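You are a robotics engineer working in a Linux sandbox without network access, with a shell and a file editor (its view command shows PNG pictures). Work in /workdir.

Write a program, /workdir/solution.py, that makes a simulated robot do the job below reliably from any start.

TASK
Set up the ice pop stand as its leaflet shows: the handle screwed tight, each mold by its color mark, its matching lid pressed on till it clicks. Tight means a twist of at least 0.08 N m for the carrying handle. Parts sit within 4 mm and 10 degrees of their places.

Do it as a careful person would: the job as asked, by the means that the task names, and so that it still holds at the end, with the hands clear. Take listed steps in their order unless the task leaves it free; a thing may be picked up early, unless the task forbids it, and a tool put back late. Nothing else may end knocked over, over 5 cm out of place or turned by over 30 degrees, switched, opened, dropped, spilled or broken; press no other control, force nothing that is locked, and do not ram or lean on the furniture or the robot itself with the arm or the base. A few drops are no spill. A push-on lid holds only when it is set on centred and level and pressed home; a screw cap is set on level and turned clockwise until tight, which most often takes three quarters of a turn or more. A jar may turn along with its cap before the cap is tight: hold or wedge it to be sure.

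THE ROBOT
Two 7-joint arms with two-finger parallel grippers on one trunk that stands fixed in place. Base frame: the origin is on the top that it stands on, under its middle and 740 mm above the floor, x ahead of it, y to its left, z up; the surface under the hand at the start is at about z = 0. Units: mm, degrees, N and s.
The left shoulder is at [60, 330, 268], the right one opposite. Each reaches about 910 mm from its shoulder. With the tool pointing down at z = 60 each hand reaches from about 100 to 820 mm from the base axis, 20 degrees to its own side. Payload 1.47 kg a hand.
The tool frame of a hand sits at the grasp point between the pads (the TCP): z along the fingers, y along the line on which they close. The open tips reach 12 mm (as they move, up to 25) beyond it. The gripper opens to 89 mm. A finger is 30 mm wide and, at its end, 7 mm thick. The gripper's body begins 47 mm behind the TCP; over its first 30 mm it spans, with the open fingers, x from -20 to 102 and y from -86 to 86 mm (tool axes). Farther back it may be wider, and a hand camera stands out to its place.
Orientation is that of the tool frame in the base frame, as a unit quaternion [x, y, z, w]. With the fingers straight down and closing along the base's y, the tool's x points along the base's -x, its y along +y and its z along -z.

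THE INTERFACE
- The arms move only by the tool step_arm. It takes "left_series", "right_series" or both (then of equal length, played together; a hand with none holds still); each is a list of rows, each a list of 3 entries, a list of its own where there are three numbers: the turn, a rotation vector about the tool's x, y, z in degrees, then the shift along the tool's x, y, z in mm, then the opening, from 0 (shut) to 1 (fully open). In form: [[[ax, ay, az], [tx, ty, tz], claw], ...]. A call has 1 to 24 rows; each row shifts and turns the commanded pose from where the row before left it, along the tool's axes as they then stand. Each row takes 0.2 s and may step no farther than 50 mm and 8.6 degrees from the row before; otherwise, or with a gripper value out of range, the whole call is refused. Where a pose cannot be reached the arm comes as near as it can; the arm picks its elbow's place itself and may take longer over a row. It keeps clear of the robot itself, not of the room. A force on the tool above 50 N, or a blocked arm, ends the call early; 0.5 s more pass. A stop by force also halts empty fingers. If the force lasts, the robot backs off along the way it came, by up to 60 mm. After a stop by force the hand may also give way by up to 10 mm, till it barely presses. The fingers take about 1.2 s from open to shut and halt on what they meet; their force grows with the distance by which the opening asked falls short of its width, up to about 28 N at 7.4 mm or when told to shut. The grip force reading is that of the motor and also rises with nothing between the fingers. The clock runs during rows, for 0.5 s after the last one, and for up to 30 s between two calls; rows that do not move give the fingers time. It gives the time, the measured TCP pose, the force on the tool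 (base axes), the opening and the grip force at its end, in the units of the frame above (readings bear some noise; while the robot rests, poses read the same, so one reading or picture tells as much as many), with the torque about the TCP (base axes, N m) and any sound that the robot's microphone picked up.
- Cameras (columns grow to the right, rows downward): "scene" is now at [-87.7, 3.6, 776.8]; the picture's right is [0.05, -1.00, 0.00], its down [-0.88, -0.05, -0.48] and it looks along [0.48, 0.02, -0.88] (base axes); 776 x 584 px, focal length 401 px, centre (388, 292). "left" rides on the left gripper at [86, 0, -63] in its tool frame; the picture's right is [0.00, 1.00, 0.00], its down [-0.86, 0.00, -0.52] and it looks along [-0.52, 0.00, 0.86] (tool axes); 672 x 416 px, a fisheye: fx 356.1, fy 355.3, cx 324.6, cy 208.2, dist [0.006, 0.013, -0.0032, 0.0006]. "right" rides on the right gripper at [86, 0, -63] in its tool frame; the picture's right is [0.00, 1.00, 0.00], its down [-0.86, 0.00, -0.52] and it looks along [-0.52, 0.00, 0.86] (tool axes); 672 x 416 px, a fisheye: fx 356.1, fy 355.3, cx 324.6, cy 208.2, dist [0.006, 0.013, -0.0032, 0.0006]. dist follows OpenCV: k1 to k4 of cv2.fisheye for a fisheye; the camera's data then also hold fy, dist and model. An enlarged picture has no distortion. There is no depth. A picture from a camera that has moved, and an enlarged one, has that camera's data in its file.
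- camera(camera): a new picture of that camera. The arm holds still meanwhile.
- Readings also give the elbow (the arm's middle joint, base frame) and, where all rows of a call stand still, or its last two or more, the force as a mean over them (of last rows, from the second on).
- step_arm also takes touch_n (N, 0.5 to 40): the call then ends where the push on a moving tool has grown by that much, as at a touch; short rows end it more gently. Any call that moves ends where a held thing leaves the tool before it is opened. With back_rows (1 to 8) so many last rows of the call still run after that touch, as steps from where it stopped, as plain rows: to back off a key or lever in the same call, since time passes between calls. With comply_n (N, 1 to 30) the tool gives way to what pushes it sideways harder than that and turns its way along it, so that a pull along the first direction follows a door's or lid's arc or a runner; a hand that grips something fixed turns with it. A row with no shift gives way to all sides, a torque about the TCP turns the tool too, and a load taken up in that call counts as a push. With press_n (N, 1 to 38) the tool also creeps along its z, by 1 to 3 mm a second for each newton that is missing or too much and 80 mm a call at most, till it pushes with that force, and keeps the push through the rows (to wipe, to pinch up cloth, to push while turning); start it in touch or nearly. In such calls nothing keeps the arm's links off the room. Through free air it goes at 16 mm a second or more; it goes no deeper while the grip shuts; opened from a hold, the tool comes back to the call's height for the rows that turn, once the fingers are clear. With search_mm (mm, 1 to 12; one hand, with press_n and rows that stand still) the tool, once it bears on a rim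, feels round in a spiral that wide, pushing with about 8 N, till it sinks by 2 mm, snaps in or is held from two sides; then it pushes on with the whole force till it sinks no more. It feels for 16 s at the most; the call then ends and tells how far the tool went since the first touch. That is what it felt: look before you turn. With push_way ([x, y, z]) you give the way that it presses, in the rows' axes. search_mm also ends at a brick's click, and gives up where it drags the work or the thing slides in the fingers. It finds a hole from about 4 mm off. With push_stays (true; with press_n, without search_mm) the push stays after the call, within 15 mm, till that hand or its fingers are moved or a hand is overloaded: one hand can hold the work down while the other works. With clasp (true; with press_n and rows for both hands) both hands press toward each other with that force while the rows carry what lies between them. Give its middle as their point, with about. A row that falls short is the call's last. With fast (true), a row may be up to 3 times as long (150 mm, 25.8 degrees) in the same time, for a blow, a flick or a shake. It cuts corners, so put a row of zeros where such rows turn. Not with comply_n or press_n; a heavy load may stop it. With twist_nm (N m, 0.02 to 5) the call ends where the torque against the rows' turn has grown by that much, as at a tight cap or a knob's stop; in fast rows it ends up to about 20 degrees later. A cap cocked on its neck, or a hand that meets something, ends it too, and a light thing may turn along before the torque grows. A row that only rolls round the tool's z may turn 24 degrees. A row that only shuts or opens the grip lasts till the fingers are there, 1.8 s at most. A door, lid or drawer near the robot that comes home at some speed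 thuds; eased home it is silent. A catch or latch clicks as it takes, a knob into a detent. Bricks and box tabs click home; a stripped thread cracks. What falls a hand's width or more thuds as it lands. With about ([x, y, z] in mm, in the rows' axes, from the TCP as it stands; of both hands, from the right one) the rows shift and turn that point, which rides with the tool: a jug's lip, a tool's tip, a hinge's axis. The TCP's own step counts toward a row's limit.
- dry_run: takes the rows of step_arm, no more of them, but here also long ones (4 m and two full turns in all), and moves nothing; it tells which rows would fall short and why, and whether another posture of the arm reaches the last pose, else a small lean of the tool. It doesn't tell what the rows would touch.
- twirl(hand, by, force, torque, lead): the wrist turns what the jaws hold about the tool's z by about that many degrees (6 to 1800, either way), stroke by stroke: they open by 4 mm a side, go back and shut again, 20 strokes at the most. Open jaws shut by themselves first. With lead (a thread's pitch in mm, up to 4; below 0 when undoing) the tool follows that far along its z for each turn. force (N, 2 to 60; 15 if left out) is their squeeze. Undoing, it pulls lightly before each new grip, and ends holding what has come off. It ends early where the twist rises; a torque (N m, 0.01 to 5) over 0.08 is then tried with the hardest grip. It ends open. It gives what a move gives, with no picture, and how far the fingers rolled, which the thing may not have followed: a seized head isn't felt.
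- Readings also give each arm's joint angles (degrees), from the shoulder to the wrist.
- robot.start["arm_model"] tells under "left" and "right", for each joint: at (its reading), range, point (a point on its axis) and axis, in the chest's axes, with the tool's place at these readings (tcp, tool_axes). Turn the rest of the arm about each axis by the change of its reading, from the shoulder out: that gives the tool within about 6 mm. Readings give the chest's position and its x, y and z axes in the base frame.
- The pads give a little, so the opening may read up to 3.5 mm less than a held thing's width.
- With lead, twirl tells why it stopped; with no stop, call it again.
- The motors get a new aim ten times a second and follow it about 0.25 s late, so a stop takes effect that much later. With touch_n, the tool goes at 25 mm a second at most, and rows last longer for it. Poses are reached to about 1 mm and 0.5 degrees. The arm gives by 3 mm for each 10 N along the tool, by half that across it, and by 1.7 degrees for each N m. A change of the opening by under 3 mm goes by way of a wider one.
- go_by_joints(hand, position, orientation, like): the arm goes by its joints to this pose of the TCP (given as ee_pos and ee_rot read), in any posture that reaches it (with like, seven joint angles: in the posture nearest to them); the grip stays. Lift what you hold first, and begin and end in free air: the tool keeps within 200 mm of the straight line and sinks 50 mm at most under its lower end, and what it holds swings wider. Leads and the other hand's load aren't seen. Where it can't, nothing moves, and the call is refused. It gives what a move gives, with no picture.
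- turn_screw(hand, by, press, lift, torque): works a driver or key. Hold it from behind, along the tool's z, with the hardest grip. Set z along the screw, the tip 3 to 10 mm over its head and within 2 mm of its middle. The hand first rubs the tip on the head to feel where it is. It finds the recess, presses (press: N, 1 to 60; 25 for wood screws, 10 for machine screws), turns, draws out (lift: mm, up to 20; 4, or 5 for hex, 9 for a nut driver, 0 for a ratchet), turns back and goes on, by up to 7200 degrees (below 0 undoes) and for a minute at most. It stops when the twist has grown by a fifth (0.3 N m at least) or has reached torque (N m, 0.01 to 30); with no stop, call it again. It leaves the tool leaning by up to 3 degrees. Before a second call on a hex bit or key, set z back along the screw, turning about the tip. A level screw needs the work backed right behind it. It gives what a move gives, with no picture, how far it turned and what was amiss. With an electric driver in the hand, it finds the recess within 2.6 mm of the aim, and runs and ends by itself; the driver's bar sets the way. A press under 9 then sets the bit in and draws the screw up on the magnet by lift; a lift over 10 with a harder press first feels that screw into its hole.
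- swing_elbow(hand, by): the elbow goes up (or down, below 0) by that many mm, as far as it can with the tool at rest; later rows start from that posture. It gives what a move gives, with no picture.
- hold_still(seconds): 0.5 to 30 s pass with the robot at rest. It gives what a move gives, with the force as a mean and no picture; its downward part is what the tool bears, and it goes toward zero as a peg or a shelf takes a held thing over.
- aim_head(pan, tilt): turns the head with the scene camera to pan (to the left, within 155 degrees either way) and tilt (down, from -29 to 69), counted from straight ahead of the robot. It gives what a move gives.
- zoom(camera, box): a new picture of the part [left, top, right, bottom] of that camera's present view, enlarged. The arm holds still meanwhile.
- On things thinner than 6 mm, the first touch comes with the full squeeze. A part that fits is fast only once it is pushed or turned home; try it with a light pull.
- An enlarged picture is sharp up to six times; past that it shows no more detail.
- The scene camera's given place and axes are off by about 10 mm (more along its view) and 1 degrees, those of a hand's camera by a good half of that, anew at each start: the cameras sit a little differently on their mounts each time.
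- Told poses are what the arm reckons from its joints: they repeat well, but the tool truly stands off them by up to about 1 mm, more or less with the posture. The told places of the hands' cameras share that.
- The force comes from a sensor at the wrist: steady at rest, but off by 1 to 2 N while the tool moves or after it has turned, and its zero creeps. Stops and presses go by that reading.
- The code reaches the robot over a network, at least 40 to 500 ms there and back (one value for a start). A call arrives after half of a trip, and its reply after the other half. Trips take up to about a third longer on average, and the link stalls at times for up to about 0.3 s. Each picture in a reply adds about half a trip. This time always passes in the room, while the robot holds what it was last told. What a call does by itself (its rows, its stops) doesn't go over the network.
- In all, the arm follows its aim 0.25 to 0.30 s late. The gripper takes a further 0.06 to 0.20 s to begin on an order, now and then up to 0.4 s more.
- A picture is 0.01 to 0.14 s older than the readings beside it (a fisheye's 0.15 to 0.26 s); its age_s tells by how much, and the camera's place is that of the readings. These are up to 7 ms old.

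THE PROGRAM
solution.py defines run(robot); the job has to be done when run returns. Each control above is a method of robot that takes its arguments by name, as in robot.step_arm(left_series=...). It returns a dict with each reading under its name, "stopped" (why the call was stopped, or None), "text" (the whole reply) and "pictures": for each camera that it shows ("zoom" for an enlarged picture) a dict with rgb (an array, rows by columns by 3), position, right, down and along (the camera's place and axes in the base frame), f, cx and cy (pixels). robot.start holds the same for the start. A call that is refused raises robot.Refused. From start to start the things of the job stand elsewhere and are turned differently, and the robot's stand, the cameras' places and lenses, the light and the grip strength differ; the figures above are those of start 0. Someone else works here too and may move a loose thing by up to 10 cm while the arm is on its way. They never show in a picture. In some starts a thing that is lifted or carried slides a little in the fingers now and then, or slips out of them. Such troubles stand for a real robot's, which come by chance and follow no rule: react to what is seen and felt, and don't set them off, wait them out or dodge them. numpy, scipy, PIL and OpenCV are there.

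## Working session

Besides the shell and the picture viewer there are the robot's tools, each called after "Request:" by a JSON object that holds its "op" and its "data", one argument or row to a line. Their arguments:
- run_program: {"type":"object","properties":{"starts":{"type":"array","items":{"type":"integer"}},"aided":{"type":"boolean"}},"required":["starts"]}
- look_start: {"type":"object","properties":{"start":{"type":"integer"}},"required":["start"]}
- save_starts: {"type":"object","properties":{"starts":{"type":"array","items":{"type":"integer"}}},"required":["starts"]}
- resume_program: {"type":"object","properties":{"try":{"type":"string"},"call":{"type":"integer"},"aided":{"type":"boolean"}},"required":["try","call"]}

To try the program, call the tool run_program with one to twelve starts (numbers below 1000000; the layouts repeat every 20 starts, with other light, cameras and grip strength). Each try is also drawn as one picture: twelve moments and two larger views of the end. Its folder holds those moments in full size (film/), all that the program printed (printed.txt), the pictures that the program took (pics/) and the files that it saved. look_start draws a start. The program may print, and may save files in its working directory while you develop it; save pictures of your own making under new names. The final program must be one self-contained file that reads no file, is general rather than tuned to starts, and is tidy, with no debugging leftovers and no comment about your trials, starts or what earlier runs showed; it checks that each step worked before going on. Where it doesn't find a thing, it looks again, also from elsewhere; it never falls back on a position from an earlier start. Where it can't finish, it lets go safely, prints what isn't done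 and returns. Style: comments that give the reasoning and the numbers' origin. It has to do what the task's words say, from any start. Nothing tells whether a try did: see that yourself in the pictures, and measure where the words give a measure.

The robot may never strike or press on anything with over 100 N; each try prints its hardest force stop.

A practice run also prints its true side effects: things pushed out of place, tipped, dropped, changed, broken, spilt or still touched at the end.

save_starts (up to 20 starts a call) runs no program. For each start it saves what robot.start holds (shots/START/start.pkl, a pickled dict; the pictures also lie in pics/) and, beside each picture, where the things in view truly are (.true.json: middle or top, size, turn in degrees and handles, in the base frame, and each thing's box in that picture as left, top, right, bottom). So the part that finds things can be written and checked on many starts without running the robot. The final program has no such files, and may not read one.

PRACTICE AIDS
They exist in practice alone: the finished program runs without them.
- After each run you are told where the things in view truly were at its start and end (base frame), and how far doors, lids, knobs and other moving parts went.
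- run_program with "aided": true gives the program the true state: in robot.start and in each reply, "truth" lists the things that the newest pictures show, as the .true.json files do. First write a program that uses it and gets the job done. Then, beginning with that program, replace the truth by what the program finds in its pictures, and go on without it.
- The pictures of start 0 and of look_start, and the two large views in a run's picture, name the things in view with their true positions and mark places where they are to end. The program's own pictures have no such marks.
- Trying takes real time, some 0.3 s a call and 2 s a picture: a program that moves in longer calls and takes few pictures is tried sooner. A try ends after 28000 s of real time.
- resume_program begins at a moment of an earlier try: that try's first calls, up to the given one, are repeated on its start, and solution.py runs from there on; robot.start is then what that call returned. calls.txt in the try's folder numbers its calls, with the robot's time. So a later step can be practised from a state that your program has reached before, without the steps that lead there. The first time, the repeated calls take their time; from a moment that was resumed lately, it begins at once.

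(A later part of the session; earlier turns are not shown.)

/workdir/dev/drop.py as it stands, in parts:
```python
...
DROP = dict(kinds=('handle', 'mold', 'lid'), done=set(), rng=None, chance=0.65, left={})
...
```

Request:
{"op": "run_program", "data": {
  "starts": [111,112,113,116],
  "aided": true
}}

```text
start 111: the program ran to its end; ended at 1644 s after 598 calls; force stops 0; side effects: none; picture: runs/020_start111/film.png
truly, at the start (base frame, mm): pop stand middle [303.0, -7.0, 25.0], turned -90.0 degrees; pop mold middle [263.0, 207.0, 21.0], turned -88.0 degrees; pop mold middle [388.0, 211.0, 21.0], turned -88.0 degrees; pop mold middle [320.0, 295.0, 21.0], turned -88.0 degrees; pop mold middle [435.0, 298.0, 21.0], turned -88.0 degrees; pop mold middle [286.0, -170.0, 21.0], turned -90.0 degrees; pop mold middle [371.0, -256.0, 21.0], turned -90.0 degrees; stick lid middle [410.0, 83.0, 71.0], turned -90.0 degrees; stick lid middle [410.0, 7.0, 71.0], turned -90.0 degrees; stick lid middle [410.0, -69.0, 71.0], turned -90.0 degrees; stick lid middle [478.0, 83.0, 71.0], turned -90.0 degrees; stick lid middle [478.0, 7.0, 71.0], turned -90.0 degrees; stick lid middle [478.0, -69.0, 71.0], turned -90.0 degrees; carrying handle middle [461.0, -133.0, 82.0], turned -139.0 degrees; handle board middle [374.0, -213.0, 16.0], turned -90.0 degrees; lid rack middle [449.0, 7.0, 40.0], turned -90.0 degrees
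truly, at the end (base frame, mm): pop stand middle [303.0, -17.0, 25.0], turned -93.0 degrees; pop mold middle [268.0, -81.0, 50.0], turned -92.0 degrees; pop mold middle [333.0, -85.0, 50.0], turned 87.0 degrees; pop mold middle [318.0, 111.0, 11.0], turned 86.0 degrees; pop mold middle [335.0, -17.0, 50.0], turned 88.0 degrees; pop mold middle [271.0, -15.0, 50.0], turned -92.0 degrees; pop mold middle [335.0, -168.0, 21.0], turned 167.0 degrees; stick lid middle [410.0, 83.0, 71.0], turned -90.0 degrees; stick lid middle [410.0, 7.0, 71.0], turned -90.0 degrees; stick lid middle [271.0, -15.0, 83.0], turned 87.0 degrees; stick lid middle [333.0, -85.0, 83.0], turned -94.0 degrees; stick lid middle [268.0, -81.0, 83.0], turned -92.0 degrees; stick lid middle [335.0, -17.0, 83.0], turned -91.0 degrees; carrying handle middle [303.0, -17.0, 109.0], turned -132.0 degrees; mold board middle [350.0, 253.0, 16.0], turned -88.0 degrees; handle board middle [374.0, -214.0, 16.0], turned -90.0 degrees
5 mold purple v156(l1) s0.86 [268.3 -81.8  92.2] h-3 err[-0.7 -0.8 -0.3] tilt 0/0 0.0s
   [573 t1575] step_arm left [267.8 -82.1 126.9] F[0.  1.  3.7] w22.1  heard: snap
   fit476 lid purple v157(l1) s0.85 [268.4 -82.   90.5] h-2 err[ 0.6 -1.  -1.5] tilt 2/0 0.1s
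[576 t1580] pick black lid
   fit477 lid black v158(r1) s1.00 [408.5 -69.4  77.7] h0 err[-1.4 -0.4 -2.3] tilt 1/0 0.3s
   fit478 lid black v159(r1) s1.00 [408.4 -69.3  77.8] h0 err[-1.5 -0.4 -2.2] tilt 1/0 0.2s
[589 t1620] press_lid right 
   fit479 stand any v160(r1) s0.95 [304.1 -17.3  36.8] h-3 err[ 1.2 -0.3 -0.7] tilt 0/0 0.1s
   fit480 lid black v160(r1) s0.74 [264.5 -16.3 210.9] h177 err[ 1.7 -0.4 -1.1] tilt 1/1 0.1s
   fit481 lid black v160(r1) s0.74 [264.7 -16.3 210.7] h177 err[ 1.8 -0.4 -1.3] tilt 1/1 0.4s
   fit482 mold black v160(r1) s0.89 [271.6 -16.3  92.2] h-2 err[ 1.8 -0.3 -0.3] tilt 0/0 0.0s
   [592 t1632] step_arm right [271.2 -15.5 127.6] F[ 0.2 -0.4  0.6] w22.1 stopped in row 22 (right hand): TOUCH heard: snap
   fit483 lid black v161(r1) s0.81 [272.1 -15.2  91.9] h-3 err[ 1.4 -0.3 -0.1] tilt 2/0 0.1s
[595 t1636] inspect
[595 t1636] look_round
   fit484 rack any v162(s1) s0.83 [302.4 -16.8  36.7] h-3  0.4s
   fit485 rack any v162(s1) s0.69 [440.7   6.9  77.8] h1  0.0s
   fit486 mold pink v162(s1) s0.91 [ 343.5 -124.    22.6] h77 err[-1.2  2.6  0.5] tilt 88/89 0.1s
   fit487 mold green v162(s1) s0.88 [359.1 106.7  13.6] h176 err[-1.3 -1.6  1.5] tilt 88/89 0.1s
   fit488 lid pink v162(s1) s0.55 [409.6   6.5  77.8] h0 err[-0.3 -0.5 -2.2] tilt 0/0 0.1s
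   fit489 lid pink v162(s1) s0.65 [409.3   6.7  77.8] h-2 err[-0.7 -0.3 -2.2] tilt 0/0 0.1s
   fit490 lid green v162(s1) s0.90 [408.9  82.3  77.5] h0 err[-1.  -0.7 -2.5] tilt 0/0 0.1s
   fit491 handle None v163(s1) s1.00 [302.7 -17.   36.4] h-3 err[-0.9  0.1 -1.1] tilt 0/0 0.0s
   fit492 lid yellow v163(s1) s0.73 [331.4 -84.1  92.3] h-5 err[-1.5  0.8  0.3] tilt 1/0 0.1s
   fit493 lid yellow v163(s1) s0.73 [331.4 -84.1  92.3] h-5 err[-1.5  0.8  0.3] tilt 1/0 0.2s
   fit494 lid blue v163(s1) s0.74 [334.3 -17.7  92.2] h-2 err[-0.7 -0.8  0.2] tilt 0/0 0.1s
   fit495 lid blue v163(s1) s0.72 [334.3 -17.8  92.2] h-2 err[-0.7 -0.8  0.2] tilt 0/0 0.1s
   fit496 lid purple v163(s1) s0.78 [267.3 -80.6  91.8] h-3 err[-0.5  0.3 -0.2] tilt 1/0 0.1s
   fit497 lid black v163(s1) s0.81 [270.3 -15.2  92.1] h-3 err[-0.6 -0.2  0.1] tilt 1/0 0.2s
Not done: pink mold, green mold, pink lid, green lid
END calls 598 views 164 t 1641 cpu 262 real 2529 rss 323

start 112: the program ran to its end; ended at 1883 s after 716 calls; force stops 0; side effects: none; picture: runs/020_start112/film.png
truly, at the start (base frame, mm): pop stand middle [203.0, -7.0, 25.0], turned -90.0 degrees; pop mold middle [186.0, 184.0, 21.0], turned -90.0 degrees; pop mold middle [311.0, 184.0, 21.0], turned -90.0 degrees; pop mold middle [246.0, 270.0, 21.0], turned -90.0 degrees; pop mold middle [361.0, 270.0, 21.0], turned -90.0 degrees; pop mold middle [186.0, -170.0, 21.0], turned -90.0 degrees; pop mold middle [271.0, -256.0, 21.0], turned -90.0 degrees; stick lid middle [310.0, 83.0, 71.0], turned -90.0 degrees; stick lid middle [310.0, 7.0, 71.0], turned -90.0 degrees; stick lid middle [310.0, -69.0, 71.0], turned -90.0 degrees; stick lid middle [378.0, 83.0, 71.0], turned -90.0 degrees; stick lid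 middle [378.0, 7.0, 71.0], turned -90.0 degrees; stick lid middle [378.0, -69.0, 71.0], turned -90.0 degrees; carrying handle middle [365.0, -135.0, 82.0], turned -40.0 degrees; ice pop leaflet middle [531.0, -19.0, 133.0], turned -90.0 degrees; handle board middle [274.0, -213.0, 16.0], turned -90.0 degrees
truly, at the end (base frame, mm): pop stand middle [203.0, -7.0, 25.0], turned -90.0 degrees; pop mold middle [171.0, -73.0, 50.0], turned -88.0 degrees; pop mold middle [235.0, -73.0, 50.0], turned 88.0 degrees; pop mold middle [387.0, 130.0, 21.0], turned -88.0 degrees; pop mold middle [236.0, -6.0, 50.0], turned 90.0 degrees; pop mold middle [170.0, -8.0, 50.0], turned -90.0 degrees; pop mold middle [236.0, 60.0, 50.0], turned 90.0 degrees; stick lid middle [313.0, 72.0, 71.0], turned -91.0 degrees; stick lid middle [236.0, 60.0, 83.0], turned -89.0 degrees; stick lid middle [170.0, -8.0, 83.0], turned 90.0 degrees; stick lid middle [516.0, 241.0, 29.0], turned 165.0 degrees; stick lid middle [170.0, -73.0, 83.0], turned -88.0 degrees; stick lid middle [236.0, -6.0, 83.0], turned 90.0 degrees; carrying handle middle [262.0, -139.0, 22.0], turned 144.0 degrees; mold board middle [291.0, 221.0, 16.0], turned -89.0 degrees; handle board middle [274.0, -213.0, 16.0], turned -90.0 degrees
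-1.3] tilt 1/0 0.3s
[689 t1820] press_lid right 
   fit686 stand any v220(r1) s0.88 [203.6  -7.7  36.7] h0 err[ 0.7 -0.6 -0.8] tilt 0/0 0.1s
   fit687 lid purple v220(r1) s0.88 [166.3 -74.4 209.1] h-0 err[ 1.3 -0.4 -0.9] tilt 0/0 0.1s
   fit688 mold purple v220(r1) s0.96 [172.  -73.2  91.8] h2 err[ 1.2 -1.1 -0.7] tilt 0/0 0.0s
   [692 t1831] step_arm right [168.2 -73.4 127.5] F[ 0.5 -0.2  0.7] w22.0 stopped in row 22 (right hand): TOUCH heard: snap
   fit689 lid purple v221(r1) s0.83 [171.6 -73.1  91.4] h2 err[ 0.7 -0.1 -0.6] tilt 1/0 0.1s
[695 t1834] pick black lid
   fit690 lid black v222(r1) s0.84 [309.4 -79.1  79.3] h-1 err[-0.4 -0.2 -0.7] tilt 1/0 0.3s
   fit691 lid black v223(r1) s0.97 [309.4 -79.4  79. ] h-1 err[-0.5 -0.4 -1. ] tilt 1/0 0.3s
[706 t1861] press_lid right 
   fit692 stand any v224(r1) s0.90 [203.8  -7.6  36.7] h0 err[ 0.9 -0.6 -0.8] tilt 0/0 0.1s
   fit693 lid black v224(r1) s0.77 [166.1  -8.3 202.8] h180 err[ 0.4 -0.3 -0.2] tilt 2/1 0.2s
   fit694 mold black v224(r1) s0.90 [171.8  -8.8  92.1] h0 err[ 1.  -0.6 -0.4] tilt 0/0 0.0s
   [709 t1872] step_arm right [172.2  -8.7 135. ] F[0.3 0.1 1.1] w22.0 stopped in row 22 (right hand): TOUCH heard: snap
   fit695 lid black v225(r1) s0.83 [170.7  -8.6  91.6] h1 err[ 1.  -0.4 -0.4] tilt 2/0 0.1s
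[712 t1875] inspect
[712 t1875] look_round
   fit696 rack any v226(s1) s0.84 [202.8  -6.9  36.6] h0  0.4s
   fit697 rack green v226(s1) s0.80 [347.6  -4.7  79.4] h-1  0.1s
   fit698 handle None v226(s1) s1.00 [ 410.4 -217.9   46.4] h77 err[163.4 -13.3   0.4] tilt 110/86 0.0s
   fit699 mold green v226(s1) s0.75 [431.  130.7  20.9] h-179 err[ 1.5 -0.2 -1.1] tilt 89/89 0.0s
   fit700 lid green v226(s1) s0.90 [313.8  71.8  79.2] h-0 err[ 0.8 -0.1 -0.8] tilt 1/0 0.0s
   fit701 mold yellow v227(s1) s0.96 [235.  -73.5  92.2] h-0 err[ 0.1 -0.2 -0.3] tilt 0/0 0.1s
   fit702 lid blue v227(s1) s0.72 [235.5  -6.5  92.2] h0 err[-0.4 -0.5  0.2] tilt 1/0 0.1s
   fit703 lid blue v227(s1) s0.72 [235.4  -6.5  92.2] h0 err[-0.4 -0.5  0.2] tilt 1/0 0.1s
   fit704 lid pink v227(s1) s0.74 [235.6  59.3  92.5] h0 err[-0.2 -0.7  0.5] tilt 1/0 0.1s
   fit705 lid pink v227(s1) s0.77 [235.4  59.2  92.4] h3 err[-0.5 -0.7  0.4] tilt 1/0 0.2s
   fit706 lid purple v227(s1) s0.88 [170.4 -72.9  91.4] h2 err[ 0.6  0.1 -0.6] tilt 1/0 0.1s
   fit707 lid black v227(s1) s0.88 [169.7  -8.2  91.5] h0 err[-0.1 -0.2 -0.5] tilt 1/0 0.1s
Not done: handle, green mold, yellow lid, green lid
END calls 716 views 228 t 1882 cpu 400 real 3036 rss 462

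start 113: the program ran to its end; ended at 1724 s after 654 calls; force stops 0; side effects: none; picture: runs/020_start113/film.png
truly, at the start (base frame, mm): pop stand middle [303.0, -7.0, 25.0], turned -90.0 degrees; pop mold middle [263.0, 193.0, 21.0], turned -91.0 degrees; pop mold middle [388.0, 191.0, 21.0], turned -91.0 degrees; pop mold middle [324.0, 278.0, 21.0], turned -91.0 degrees; pop mold middle [439.0, 277.0, 21.0], turned -91.0 degrees; pop mold middle [261.0, -189.0, 21.0], turned -88.0 degrees; pop mold middle [349.0, -272.0, 21.0], turned -88.0 degrees; stick lid middle [410.0, 83.0, 71.0], turned -90.0 degrees; stick lid middle [410.0, 7.0, 71.0], turned -90.0 degrees; stick lid middle [410.0, -69.0, 71.0], turned -90.0 degrees; stick lid middle [478.0, 83.0, 71.0], turned -90.0 degrees; stick lid middle [478.0, 7.0, 71.0], turned -90.0 degrees; stick lid middle [478.0, -69.0, 71.0], turned -90.0 degrees; carrying handle middle [456.0, -236.0, 82.0], turned 178.0 degrees; mold board middle [351.0, 235.0, 16.0], turned -91.0 degrees; handle board middle [350.0, -229.0, 16.0], turned -88.0 degrees
truly, at the end (base frame, mm): pop stand middle [303.0, -7.0, 25.0], turned -90.0 degrees; pop mold middle [248.0, 183.0, 31.0], turned 44.0 degrees; pop mold middle [336.0, -74.0, 50.0], turned 90.0 degrees; pop mold middle [271.0, 60.0, 50.0], turned 91.0 degrees; pop mold middle [336.0, -8.0, 50.0], turned 90.0 degrees; pop mold middle [272.0, -8.0, 50.0], turned -90.0 degrees; pop mold middle [395.0, -202.0, 31.0], turned 148.0 degrees; stick lid middle [271.0, 60.0, 83.0], turned -89.0 degrees; stick lid middle [410.0, 7.0, 71.0], turned -90.0 degrees; stick lid middle [364.0, -149.0, 29.0], turned -125.0 degrees; stick lid middle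 [336.0, -74.0, 83.0], turned -90.0 degrees; stick lid middle [478.0, 7.0, 71.0], turned -90.0 degrees; stick lid middle [336.0, -8.0, 83.0], turned 91.0 degrees; carrying handle middle [303.0, -7.0, 109.0], turned -23.0 degrees; mold board middle [351.0, 235.0, 16.0], turned -91.0 degrees; handle board middle [350.0, -229.0, 16.0], turned -88.0 degrees
h15 err[ 1.8  0.4 -0.4] tilt 111/104 0.9s
   fit507 lid green v167(l3) s0.51 [340.  221.3  25.4] h3 err[0.9 0.1 0.3] tilt 109/104 0.2s
   fit508 lid green v167(l3) s0.25 [344.7 224.5  29.8] h24 err[-9.9 10.  -1.4] tilt 69/104 0.5s
   fit509 lid green v167(l3) s0.89 [339.7 221.4  25.6] h160 err[ 0.8  0.4 -0.1] tilt 105/104 2.0s
   fit510 lid green v167(l3) s0.88 [339.7 221.3  25.6] h160 err[0.8 0.3 0. ] tilt 105/104 0.2s
   fit511 lid green v167(l3) s0.32 [340.1 227.2  27.2] h161 err[-15.1  12.1  -3. ] tilt 76/104 0.5s
[623 t1629] pick green lid
   fit512 lid green v168(l1) s0.89 [340.4 221.9  25.2] h160 err[ 1.6  0.9 -0.4] tilt 105/104 0.2s
   fit513 lid green v169(l1) s0.88 [340.2 221.4  25. ] h160 err[ 1.4  0.4 -0.6] tilt 105/104 0.2s
[631 t1663] hand_over left
   fit514 lid green v171(r2) s0.92 [329.5 252.8 198.2] h-90 err[ 0.5 -0.   0.8] tilt 53/52 0.3s
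[645 t1702] press_lid right 
   fit515 stand any v172(r1) s0.99 [303.5  -5.8  38.3] h-0 err[0.5 1.2 0.8] tilt 0/0 0.1s
   fit516 lid green v172(r1) s0.92 [267.1  58.9 210. ] h179 err[ 2.   0.9 -0. ] tilt 0/1 0.1s
   fit517 mold green v172(r1) s0.91 [271.4  60.   93.9] h1 err[0.4 1.  1.4] tilt 0/0 0.0s
   [648 t1712] step_arm right [270.1  59.4 128.8] F[-0.1  0.2  0. ] w22.1 stopped in row 21 (right hand): TOUCH heard: snap
   fit518 lid green v173(r1) s0.85 [271.6  60.6  92.2] h1 err[0.9 0.7 0.2] tilt 2/0 0.1s
[651 t1716] inspect
[651 t1716] look_round
   fit519 rack any v174(s1) s0.76 [303.4  -6.6  38.5] h-0  0.3s
   fit520 rack any v174(s1) s0.77 [447.8   8.8  81.7] h1  0.0s
   fit521 lid pink v174(s1) s0.78 [411.4   7.9  81.6] h0 err[1.5 1.  1.6] tilt 1/0 0.1s
   fit522 lid purple v174(s1) s0.75 [479.3   8.6  81.7] h0 err[1.3 1.7 1.7] tilt 0/0 0.1s
   fit523 lid black v174(s1) s0.86 [ 359.3 -144.3   23.7] h144 err[ 2.  -0.1 -1.7] tilt 114/113 0.1s
   fit524 handle None v175(s1) s1.00 [302.5  -6.3  39.1] h-0 err[1.  0.3 1.6] tilt 1/0 0.0s
   fit525 mold black v175(s1) s0.95 [272.4  -7.3  94.4] h-0 err[0.  1.2 1.9] tilt 1/0 0.2s
   fit526 lid yellow v175(s1) s0.86 [336.8 -74.5  94.5] h-0 err[ 0.8 -0.5  2.5] tilt 0/0 0.2s
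   fit527 lid blue v175(s1) s0.69 [336.8  -7.1  94.3] h1 err[0.8 0.9 2.3] tilt 0/0 0.2s
   fit528 lid blue v175(s1) s0.72 [338.   -7.1  93.8] h4 err[2.  1.  1.8] tilt 0/0 0.2s
   fit529 lid green v175(s1) s0.80 [271.5  60.9  94.3] h1 err[0.5 0.9 2.3] tilt 0/0 0.2s
Not done: pink mold, purple mold, pink lid, purple lid, black lid
END calls 654 views 176 t 1722 cpu 267 real 2714 rss 324

start 116: the program ran to its end; ended at 1581 s after 529 calls; force stops 0; side effects: none; picture: runs/020_start116/film.png
truly, at the start (base frame, mm): pop stand middle [298.0, 14.0, 25.0], turned -91.0 degrees; pop mold middle [258.0, 208.0, 21.0], turned -88.0 degrees; pop mold middle [383.0, 212.0, 21.0], turned -88.0 degrees; pop mold middle [315.0, 296.0, 21.0], turned -88.0 degrees; pop mold middle [430.0, 299.0, 21.0], turned -88.0 degrees; pop mold middle [286.0, -170.0, 21.0], turned -90.0 degrees; pop mold middle [371.0, -256.0, 21.0], turned -90.0 degrees; stick lid middle [410.0, 83.0, 71.0], turned -90.0 degrees; stick lid middle [410.0, 7.0, 71.0], turned -90.0 degrees; stick lid middle [410.0, -69.0, 71.0], turned -90.0 degrees; stick lid middle [478.0, 83.0, 71.0], turned -90.0 degrees; stick lid middle [478.0, 7.0, 71.0], turned -90.0 degrees; stick lid middle [478.0, -69.0, 71.0], turned -90.0 degrees; carrying handle middle [444.0, -223.0, 82.0], turned -91.0 degrees; handle board middle [374.0, -213.0, 16.0], turned -90.0 degrees; lid rack middle [449.0, 7.0, 40.0], turned -90.0 degrees
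truly, at the end (base frame, mm): pop stand middle [298.0, 14.0, 25.0], turned -91.0 degrees; pop mold middle [264.0, -51.0, 50.0], turned -91.0 degrees; pop mold middle [383.0, 212.0, 21.0], turned -88.0 degrees; pop mold middle [268.0, 79.0, 50.0], turned -90.0 degrees; pop mold middle [430.0, 299.0, 21.0], turned -88.0 degrees; pop mold middle [266.0, 15.0, 50.0], turned -91.0 degrees; pop mold middle [372.0, -256.0, 21.0], turned -90.0 degrees; stick lid middle [268.0, 79.0, 83.0], turned 90.0 degrees; stick lid middle [410.0, 7.0, 71.0], turned -90.0 degrees; stick lid middle [266.0, 15.0, 83.0], turned 89.0 degrees; stick lid middle [478.0, 83.0, 71.0], turned -90.0 degrees; stick lid middle [264.0, -51.0, 83.0], turned 90.0 degrees; stick lid middle [478.0, -69.0, 71.0], turned -90.0 degrees; carrying handle middle [445.0, -223.0, 82.0], turned -96.0 degrees; mold board middle [344.0, 254.0, 16.0], turned -88.0 degrees; handle board middle [374.0, -213.0, 16.0], turned -90.0 degrees
 lid black v171(r1) s0.84 [267.6  14.6  91.6] h-1 err[ 1.8 -0.4 -0.4] tilt 1/0 0.1s
[507 t1533] pick green lid
   fit887 lid green v172(l1) s0.87 [410.9  82.5  79.3] h1 err[ 1.  -0.5 -0.7] tilt 1/0 0.2s
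   fit888 lid green v173(l1) s0.88 [410.9  82.   79.2] h2 err[ 1.  -0.9 -0.8] tilt 1/0 0.2s
[520 t1562] press_lid left 
   fit889 stand any v174(l1) s0.99 [299.5  13.7  37.4] h-1 err[ 1.5 -0.3 -0.1] tilt 0/0 0.1s
   fit890 lid green v174(l1) s0.95 [264.3  79.6 208.6] h178 err[ 1.5 -0.3 -0.4] tilt 2/1 0.1s
   fit891 mold green v174(l1) s0.87 [269.1  80.   92.9] h-1 err[1.2 0.  0.4] tilt 0/0 0.0s
   [523 t1572] step_arm left [266.7  79.1 128.3] F[-0.5  0.9  3.8] w22.0  heard: snap
   fit892 lid green v175(l1) s0.85 [269.3  79.1  91.8] h0 err[ 1.5  0.2 -0.2] tilt 2/0 0.1s
[526 t1575] inspect
[526 t1575] look_round
   fit893 rack any v176(s1) s0.79 [299.6  13.6  37.3] h-1  0.3s
   fit894 rack any v176(s1) s0.70 [446.7   6.6  79.5] h0  0.1s
   fit895 handle None v176(s1) s0.65 [347.2 -88.4  39.3] h-92 err[-96.  206.1 -43. ] tilt 90/0 0.0s
   fit896 handle None v176(s1) s0.65 [347.2 -88.3  39.3] h-92 err[-96.  206.1 -43. ] tilt 90/0 0.1s
   fit897 mold yellow v176(s1) s0.64 [341.1 210.2  22.9] h1 err[ 0.6 -0.7  0.9] tilt 89/89 0.1s
   fit898 mold yellow v176(s1) s0.76 [341.6 209.5  22.9] h4 err[1.  0.5 0.9] tilt 89/89 0.1s
   fit899 mold blue v176(s1) s0.70 [388.7 297.9  23.1] h1 err[ 1.2 -0.6  1. ] tilt 89/89 0.1s
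   fit900 mold blue v176(s1) s0.72 [388.8 297.6  23. ] h1 err[ 1.2 -0.3  1. ] tilt 89/89 0.1s
   fit901 mold pink v176(s1) s0.76 [ 330.2 -255.6   22.6] h0 err[0.7 0.5 0.6] tilt 89/89 0.1s
   fit902 lid yellow v176(s1) s0.70 [479.3  82.7  79.6] h0 err[ 1.4 -0.3 -0.4] tilt 0/0 0.1s
   fit903 lid yellow v176(s1) s0.70 [479.1  82.8  79.7] h2 err[ 1.1 -0.2 -0.3] tilt 0/0 0.1s
   fit904 lid blue v176(s1) s0.68 [479.6 -69.   79.6] h0 err[ 1.6  0.  -0.4] tilt 0/0 0.1s
   fit905 lid blue v176(s1) s0.68 [479.6 -69.   79.6] h0 err[ 1.6  0.  -0.4] tilt 0/0 0.1s
   fit906 lid pink v176(s1) s0.80 [411.8   6.5  79. ] h0 err[ 1.9 -0.5 -1. ] tilt 1/0 0.1s
   fit907 lid purple v177(s1) s0.76 [265.5 -51.5  92.1] h-0 err[ 1.6 -0.5  0.1] tilt 0/0 0.1s
   fit908 lid black v177(s1) s0.86 [267.2  14.2  91.9] h-1 err[ 1.3 -0.8 -0.1] tilt 1/0 0.1s
   fit909 lid green v177(s1) s0.83 [269.3  78.9  92.6] h-0 err[ 1.4 -0.1  0.6] tilt 1/0 0.1s
Not done: handle, yellow mold, blue mold, pink mold, yellow lid, blue lid, pink lid
END calls 529 views 178 t 1579 cpu 617 real 2629 rss 472
```

```bash
cd /workdir; cat > dev/dg.sh <<'E'
#!/bin/bash
# digest of a run log
grep -E "^DROP|^Trouble|Error|heard: [^s]|\] (hunt|put_back|pick|hand_over|seat_mold|press_lid|screw_handle|locate)|^Not done|^All parts" $1/printed.txt | sed -E 's/^ +\[([0-9]+) t[0-9]+\].*heard:/[\1] heard/; s/^\[([0-9]+) t[0-9]+\] /\1:/; s/Trouble: /!! /' | awk '{ if ($0 ~ /^(!!|DROP)/) printf "\n%s\n   ", substr($0,1,170); else printf "%s; ", $0 }' | sed -E 's/ +;/;/g' | grep -vE '^ *$'
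echo
E
chmod +x dev/dg.sh; dev/dg.sh runs/020_start111; echo; dev/dg.sh runs/020_start113
```

```text
31:pick handle; 
DROP handle from [ 461.4 -133.   211.4]
   [47] heard thud; 
!! the handle slipped out of the right hand.
   53:hunt handle; 54:locate handle; 60:pick handle; 75:screw_handle right; 89:pick yellow mold; 99:hand_over left; 111:seat_mold right; 121:pick blue mold; 130:hand_over left; 142:seat_mold right; 152:pick pink mold; 160:hand_over right; 
DROP pink mold from [ 307.5 -234.9  217.1]
   [162] heard thud; 
!! the pink mold slipped out of the right hand.
   167:hunt pink mold; 168:locate pink mold; 174:pick pink mold; 
!! the fingers did not get the pink mold up.
   185:pick pink mold; 
!! the fingers did not get the pink mold up.
   196:pick pink mold; 
!! the right arm fell short: None.
   207:pick pink mold; 
!! the fingers did not get the pink mold up.
   218:pick pink mold; 
!! the fingers did not get the pink mold up.
   227:pick purple mold; 237:hand_over left; 251:seat_mold right; 261:pick black mold; 
!! the black mold is not quite where it was.
   266:pick black mold; 275:put_back right; 
!! the black mold was boxed in, and has been laid on free ground.
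   282:hunt black mold; 283:locate black mold; 289:pick black mold; 297:hand_over right; 312:seat_mold left; 322:pick green mold; 330:hand_over left; 
DROP green mold from [284.4 128.1 173.4]
   [343] heard thud; 
!! the green mold slipped out of the right hand.
   349:hunt green mold; 350:locate green mold; 356:pick green mold; 364:put_back left; 
!! the green mold slipped out of the left hand.
   369:hunt green mold; 370:locate green mold; 377:pick green mold; 
!! the fingers did not get the green mold up.
   390:pick green mold; 
!! the fingers did not get the green mold up.
   403:pick green mold; 
!! the green mold slipped out of the left hand.
   414:hunt green mold; 415:locate green mold; 421:pick green mold; 
!! the fingers did not get the green mold up.
   430:pick yellow lid; 
DROP yellow lid from [400.9 204.4 183.4]
   [442] heard thud; 
!! the yellow lid slipped out of the left hand.
   447:hunt yellow lid; 448:locate yellow lid; 454:pick yellow lid; 
!! the fingers did not get the yellow lid up.
   466:pick yellow lid; 474:hand_over left; 485:press_lid right; 491:pick blue lid; 
!! the blue lid slipped out of the right hand.
!! the right arm fell short: stopped in row 1 (right hand): the held thing left the tool; the commanded pose is now the measured one.
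   505:hunt blue lid; 506:locate blue lid; 512:pick blue lid; 
DROP blue lid from [ 399.9 -192.2  182.7]
   [523] heard thud; 
!! the blue lid slipped out of the right hand.
   528:hunt blue lid; 529:locate blue lid; 535:pick blue lid; 543:hand_over right; 554:press_lid left; 560:pick purple lid; 570:press_lid left; 576:pick black lid; 589:press_lid right; Not done: pink mold, green mold, pink lid, green lid; 


31:pick handle; 
DROP handle from [ 400.2 -235.8  185.9]
!! the handle slipped out of the right hand.
   54:hunt handle; 55:locate handle; 61:pick handle; 77:screw_handle right; 88:pick yellow mold; 98:hand_over left; 111:seat_mold right; 121:pick blue mold; 130:hand_over left; 
DROP blue mold from [325.6  59.  235. ]
   [142] heard thud; 
!! the blue mold slipped out of the right hand.
   147:hunt blue mold; 148:locate blue mold; 154:pick blue mold; 165:put_back left; 
!! the blue mold was boxed in, and has been laid on free ground.
   172:hunt blue mold; 173:locate blue mold; 179:pick blue mold; 187:hand_over left; 198:seat_mold right; 208:pick pink mold; 216:hand_over right; 
DROP pink mold from [ 331.2 -182.8  194. ]
   [229] heard thud; 
!! the pink mold slipped out of the left hand.
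   233:hunt pink mold; 234:locate pink mold; 240:pick pink mold; 248:hand_over right; 
!! there is no room to pass the pink mold over.
   250:hand_over right; 
!! there is no room to pass the pink mold over.
   251:hand_over right; 
!! there is no room to pass the pink mold over.
   251:put_back right; 258:hunt pink mold; 259:locate pink mold; 265:pick pink mold; 
!! the fingers did not get the pink mold up.
   275:pick pink mold; 283:hand_over right; 
!! there is no room to pass the pink mold over.
   283:put_back right; 288:pick purple mold; 297:hand_over left; 
DROP purple mold from [290.7  79.1 315.2]
   [310] heard thud, thud; 
!! the purple mold slipped out of the right hand.
   314:hunt purple mold; 315:locate purple mold; 319:pick purple mold; 327:hand_over left; 
!! there is no room to pass the purple mold over.
   330:hand_over left; 
!! there is no room to pass the purple mold over.
   331:hand_over left; 
!! there is no room to pass the purple mold over.
   331:put_back left; 338:hunt purple mold; 339:locate purple mold; 345:pick purple mold; 355:hand_over left; 
!! there is no room to pass the purple mold over.
   358:hand_over left; 
!! there is no room to pass the purple mold over.
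   358:put_back left; 363:pick black mold; 374:hand_over right; 389:seat_mold left; 399:pick green mold; 407:hand_over left; 
DROP green mold from [284.8 125.1 171.7]
   [420] heard thud; 
!! the green mold slipped out of the right hand.
   426:hunt green mold; 427:locate green mold; 433:pick green mold; 441:hand_over left; 454:seat_mold right; 464:pick yellow lid; 
DROP yellow lid from [400.6 206.5 183.5]
   [477] heard thud; 
!! the yellow lid slipped out of the left hand.
   482:hunt yellow lid; 483:locate yellow lid; 489:pick yellow lid; 497:hand_over left; 508:press_lid right; 514:pick blue lid; 525:press_lid right; 531:pick black lid; 
DROP black lid from [ 399.2 -188.8  184.6]
!! the black lid slipped out of the right hand.
   548:hunt black lid; 549:locate black lid; 555:pick black lid; 
!! the fingers did not get the black lid up.
   564:pick black lid; 
!! the fingers did not get the black lid up.
   573:pick black lid; 
!! the fingers did not get the black lid up.
   583:pick black lid; 
!! the fingers did not get the black lid up.
   592:pick black lid; 
!! the fingers did not get the black lid up.
   599:pick green lid; 
DROP green lid from [399.  207.4 183.9]
   [611] heard thud; 
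!! the green lid slipped out of the left hand.
   616:hunt green lid; 617:locate green lid; 623:pick green lid; 631:hand_over left; 645:press_lid right; Not done: pink mold, purple mold, pink lid, purple lid, black lid; 
```

```bash
cd /workdir && dev/dg.sh runs/020_start112; echo; dev/dg.sh runs/020_start116
```

```text
29:pick handle; 
DROP handle from [257.1 -49.8 289.8]
   [45] heard thud; 
!! the handle slipped out of the right hand.
   51:hunt handle; 52:locate handle; 59:pick handle; 
!! the handle slipped out of the right hand.
   71:hunt handle; 72:locate handle; 79:pick handle; 
!! there is no room to take the handle.
   81:pick handle; 
!! the handle is not quite where it was.
   88:pick handle; 
!! the handle is not quite where it was.
   93:pick handle; 
!! the fingers did not get the handle up.
   102:pick yellow mold; 111:hand_over left; 123:seat_mold right; 
!! something is in the way of the right hand.
   133:seat_mold right; 143:pick blue mold; 152:hand_over left; 166:seat_mold right; 176:pick pink mold; 185:hand_over right; 199:seat_mold left; 209:pick purple mold; 
!! the purple mold is not quite where it was.
   216:pick purple mold; 225:hand_over left; 
DROP purple mold from [296.6 207.4 161. ]
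   [227] heard thud; 
!! the purple mold slipped out of the left hand.
   232:hunt purple mold; 233:locate purple mold; 
!! the left arm fell short: None.
   242:hunt purple mold; 243:locate purple mold; 250:pick purple mold; 259:put_back left; 
!! the purple mold was boxed in, and has been laid on free ground.
   266:hunt purple mold; 267:locate purple mold; 273:pick purple mold; 281:hand_over left; 294:seat_mold right; 304:pick black mold; 313:hand_over right; 328:seat_mold left; 338:pick green mold; 346:hand_over left; 
DROP green mold from [341.5 198.2 194.2]
   [359] heard thud; 
!! the green mold slipped out of the right hand.
   364:hunt green mold; 365:locate green mold; 372:pick green mold; 
!! the green mold slipped out of the left hand.
!! the left arm fell short: stopped in row 3 (left hand): the held thing left the tool; the commanded pose is now the measured one.
   385:hunt green mold; 386:locate green mold; 393:pick green mold; 
!! the green mold slipped out of the left hand.
   406:hunt green mold; 407:locate green mold; 414:pick green mold; 
!! the fingers did not get the green mold up.
   427:pick green mold; 
!! the fingers did not get the green mold up.
   437:pick yellow lid; 
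DROP yellow lid from [380.1 195.8 182.9]
   [450] heard thud; 
!! the yellow lid slipped out of the left hand.
   455:hunt yellow lid; 456:locate yellow lid; 462:locate yellow lid; 478:locate yellow lid; 478:locate yellow lid; 482:locate yellow lid; 489:locate yellow lid; 491:locate yellow lid; 
!! the yellow lid was not found.
   495:hunt yellow lid; 496:locate yellow lid; 511:locate yellow lid; 511:locate yellow lid; 515:locate yellow lid; 522:locate yellow lid; 524:locate yellow lid; 
!! the yellow lid was not found.
   529:hunt yellow lid; 530:locate yellow lid; 536:locate yellow lid; 552:locate yellow lid; 552:locate yellow lid; 556:locate yellow lid; 563:locate yellow lid; 565:locate yellow lid; 
!! the yellow lid was not found.
   569:hunt yellow lid; 570:locate yellow lid; 576:locate yellow lid; 593:locate yellow lid; 593:locate yellow lid; 597:locate yellow lid; 604:locate yellow lid; 606:locate yellow lid; 
!! the yellow lid was not found.
   610:hunt yellow lid; 611:locate yellow lid; 621:locate yellow lid; 633:locate yellow lid; 633:locate yellow lid; 637:locate yellow lid; 644:locate yellow lid; 646:locate yellow lid; 
!! the yellow lid was not found.
   648:pick blue lid; 659:press_lid right; 665:pick pink lid; 674:press_lid right; 680:pick purple lid; 689:press_lid right; 695:pick black lid; 706:press_lid right; Not done: handle, green mold, yellow lid, green lid; 


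31:pick handle; 
DROP handle from [ 444.3 -223.7  167. ]
!! the handle slipped out of the right hand.
   44:hunt handle; 45:locate handle; 51:locate handle; 59:locate handle; 70:locate handle; 79:locate handle; 93:locate handle; 100:locate handle; 108:locate handle; 121:locate handle; 126:locate handle; 
!! the right arm has no clear way.
   135:hunt handle; 136:locate handle; 142:locate handle; 150:locate handle; 158:pick handle; 
!! there is no room to take the handle.
   161:hunt handle; 162:locate handle; 168:locate handle; 176:locate handle; 187:locate handle; 202:locate handle; 210:locate handle; 217:locate handle; 225:locate handle; 233:pick handle; 
!! the handle is no longer there.
   240:hunt handle; 241:locate handle; 247:pick handle; 
!! the fingers did not get the handle up.
   259:pick handle; 
!! the handle is not quite where it was.
   262:pick yellow mold; 
!! there is no room to fit the yellow mold.
   264:pick yellow mold; 
!! there is no room to fit the yellow mold.
   265:pick yellow mold; 
!! there is no room to fit the yellow mold.
   266:pick yellow mold; 
!! there is no room to fit the yellow mold.
   267:pick yellow mold; 
!! there is no room to fit the yellow mold.
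   268:pick yellow mold; 
!! there is no room to fit the yellow mold.
   268:pick blue mold; 
!! there is no room to fit the blue mold.
   269:pick blue mold; 
!! there is no room to fit the blue mold.
   270:pick blue mold; 
!! there is no room to fit the blue mold.
   271:pick blue mold; 
!! there is no room to fit the blue mold.
   272:pick blue mold; 
!! there is no room to fit the blue mold.
   273:pick blue mold; 
!! there is no room to fit the blue mold.
   273:pick pink mold; 
!! there is no room to fit the pink mold.
   274:pick pink mold; 
!! there is no room to fit the pink mold.
   275:pick pink mold; 
!! there is no room to fit the pink mold.
   276:pick pink mold; 
!! there is no room to fit the pink mold.
   277:pick pink mold; 
!! there is no room to fit the pink mold.
   278:pick pink mold; 
!! there is no room to fit the pink mold.
   278:pick purple mold; 287:hand_over left; 
DROP purple mold from [285.4 234.  116.3]
   [289] heard thud; 
!! the purple mold slipped out of the left hand.
   294:hunt purple mold; 295:locate purple mold; 301:pick purple mold; 309:hand_over left; 323:seat_mold right; 
!! the purple mold stuck on its way into the slot.
   338:seat_mold right; 348:pick black mold; 356:hand_over right; 
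DROP black mold from [ 322.2 -221.4  143.6]
!! the black mold slipped out of the right hand.
   362:hunt black mold; 363:locate black mold; 369:pick black mold; 377:hand_over right; 389:seat_mold left; 399:pick green mold; 408:hand_over left; 
DROP green mold from [331.3 297.2 118.8]
   [410] heard thud; 
!! the green mold slipped out of the left hand.
   414:hunt green mold; 415:locate green mold; 421:pick green mold; 429:hand_over left; 441:seat_mold right; 451:pick purple lid; 
DROP purple lid from [262.  -52.2 249.1]
   [462] heard thud; 
!! the purple lid slipped out of the left hand.
   466:hunt purple lid; 467:locate purple lid; 473:pick purple lid; 484:press_lid right; 490:pick black lid; 501:press_lid right; 507:pick green lid; 520:press_lid left; Not done: handle, yellow mold, blue mold, pink mold, yellow lid, blue lid, pink lid; 
```

```bash
cd /workdir && cat > dev/seg.sh <<'E'
#!/bin/bash
# seg.sh RUN FROM TO : log lines between two call numbers
awk -v a=$2 -v b=$3 '{ if (match($0,/\[[0-9]+ t/)) c=substr($0,RSTART+1,RLENGTH-3)+0; if (c>=a && c<=b) print }' /workdir/runs/$1/printed.txt | sed -E 's/ [0-9.]+s$//; s/stopped in row ([0-9]+) \([a-z]+ hand\): /r\1 /; s/ +/ /g' | cut -c1-170
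E
chmod +x dev/seg.sh; dev/seg.sh 020_start111 174 226 | grep -vE "\(s1\)"; echo; dev/seg.sh 020_start113 555 598 | grep -vE "\(s1\)"
```

```text
[174 t529] pick pink mold
 fit122 mold pink v50(r1) s0.99 [ 368.9 -125.8 23.1] h78 err[-0. -0.4 0.9] tilt 88/89
 fit123 mold pink v51(r1) s1.00 [ 368.9 -125.5 22.9] h78 err[-0.1 -0. 0.7] tilt 88/89
Trouble: the fingers did not get the pink mold up.
[183 t553] look_round
[185 t558] pick pink mold
 fit141 mold pink v53(r1) s0.90 [ 356.7 -122.5 23.1] h82 err[-0.1 -0.6 0.9] tilt 88/89
 fit142 mold pink v54(r1) s0.90 [ 356.8 -122.9 23. ] h82 err[-0.1 -1. 0.8] tilt 88/89
 [192 t579] step_arm right [ 372. -190.1 52.7] F[-0.1 -0.4 1. ] w0.0 r1 the held thing left the tool 
Trouble: the fingers did not get the pink mold up.
[194 t582] look_round
[196 t587] pick pink mold
 fit161 mold pink v56(r1) s0.92 [ 351.4 -122.1 22.8] h83 err[ 0.2 -0.3 0.6] tilt 88/89
 fit162 mold pink v57(r1) s0.89 [ 351.2 -122. 22.8] h83 err[ 0. -0.2 0.6] tilt 88/89
Trouble: the right arm fell short: None.
[205 t612] look_round
[207 t617] pick pink mold
 fit179 mold pink v59(r1) s0.89 [ 341.3 -120.5 22.8] h86 err[ 0.2 -0.9 0.6] tilt 88/89
 fit180 mold pink v60(r1) s0.94 [ 341. -120.5 22.8] h86 err[ 0.1 -0.9 0.6] tilt 88/89
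Trouble: the fingers did not get the pink mold up.
[216 t638] look_round
[218 t641] pick pink mold
 fit198 mold pink v62(r1) s0.87 [ 341. -118.1 22.7] h85 err[0.1 0.6 0.6] tilt 88/89
 fit199 mold pink v63(r1) s0.87 [ 340.8 -118.9 22.7] h85 err[-0.1 -0.2 0.5] tilt 88/89
Trouble: the fingers did not get the pink mold up.

[555 t1471] pick black lid
 fit453 lid black v147(r1) s0.88 [ 357.4 -143.1 25.7] h145 err[0.1 1.2 0.3] tilt 114/113
 fit454 lid black v148(r1) s0.85 [ 357.1 -143.5 25.3] h145 err[-0.1 0.8 -0.1] tilt 114/113
 [561 t1495] step_arm right [ 377.4 -157. 73.5] F[-0.2 0.3 1.4] w24.8 r8 TOUCH 
Trouble: the fingers did not get the black lid up.
[562 t1497] look_round
[564 t1500] pick black lid
 fit462 lid black v150(r1) s0.90 [ 358.2 -143.5 24.9] h145 err[ 1. 0.8 -0.5] tilt 114/113
 fit463 lid black v151(r1) s0.92 [ 358.1 -143.7 24.3] h145 err[ 0.8 0.6 -1.1] tilt 114/113
 [570 t1513] step_arm right [ 382.2 -160.3 76.3] F[0. 0. 0.7] w24.8 r7 TOUCH 
Trouble: the fingers did not get the black lid up.
[571 t1515] look_round
[573 t1518] pick black lid
 fit471 lid black v153(r1) s0.98 [ 357.3 -142.8 24.3] h145 err[ 0.1 1.4 -1.1] tilt 114/113
 fit472 lid black v154(r1) s0.90 [ 357.1 -142.6 24.3] h145 err[-0.2 1.6 -1.1] tilt 114/113
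 [579 t1532] step_arm right [ 369.6 -163.2 78.5] F[-0.2 0.3 1.1] w24.8 r6 TOUCH 
Trouble: the fingers did not get the black lid up.
[580 t1534] look_round
[583 t1540] pick black lid
 fit480 lid black v156(r1) s0.97 [ 357.4 -143.5 24.1] h145 err[ 0.2 0.8 -1.3] tilt 114/113
 fit481 lid black v157(r1) s0.96 [ 357.4 -143.3 24.1] h145 err[ 0.2 1. -1.3] tilt 114/113
 [589 t1557] step_arm right [ 386.4 -162.4 64.3] F[0.1 0.7 1.1] w18.8 r10 TOUCH 
Trouble: the fingers did not get the black lid up.
[590 t1559] look_round
[592 t1563] pick black lid
 fit489 lid black v159(r1) s0.93 [ 357.8 -143.4 23.9] h145 err[ 0.6 0.9 -1.5] tilt 114/113
 fit490 lid black v160(r1) s0.92 [ 357.9 -143.5 23.6] h145 err[ 0.7 0.8 -1.8] tilt 114/113
 [598 t1579] step_arm right [ 377.6 -157.3 75.8] F[0.2 0.2 2. ] w43.2 r6 TOUCH 
Trouble: the fingers did not get the black lid up.
```

```bash
cd /workdir/dev && python3 show.py 020_start111 s560 v50 v51 v53 v54 v57 v63 && cp ../pics/a.png ../pics/b.png && python3 show.py 020_start113 s560 v146 v147 v148
```

```text
(no output)
```

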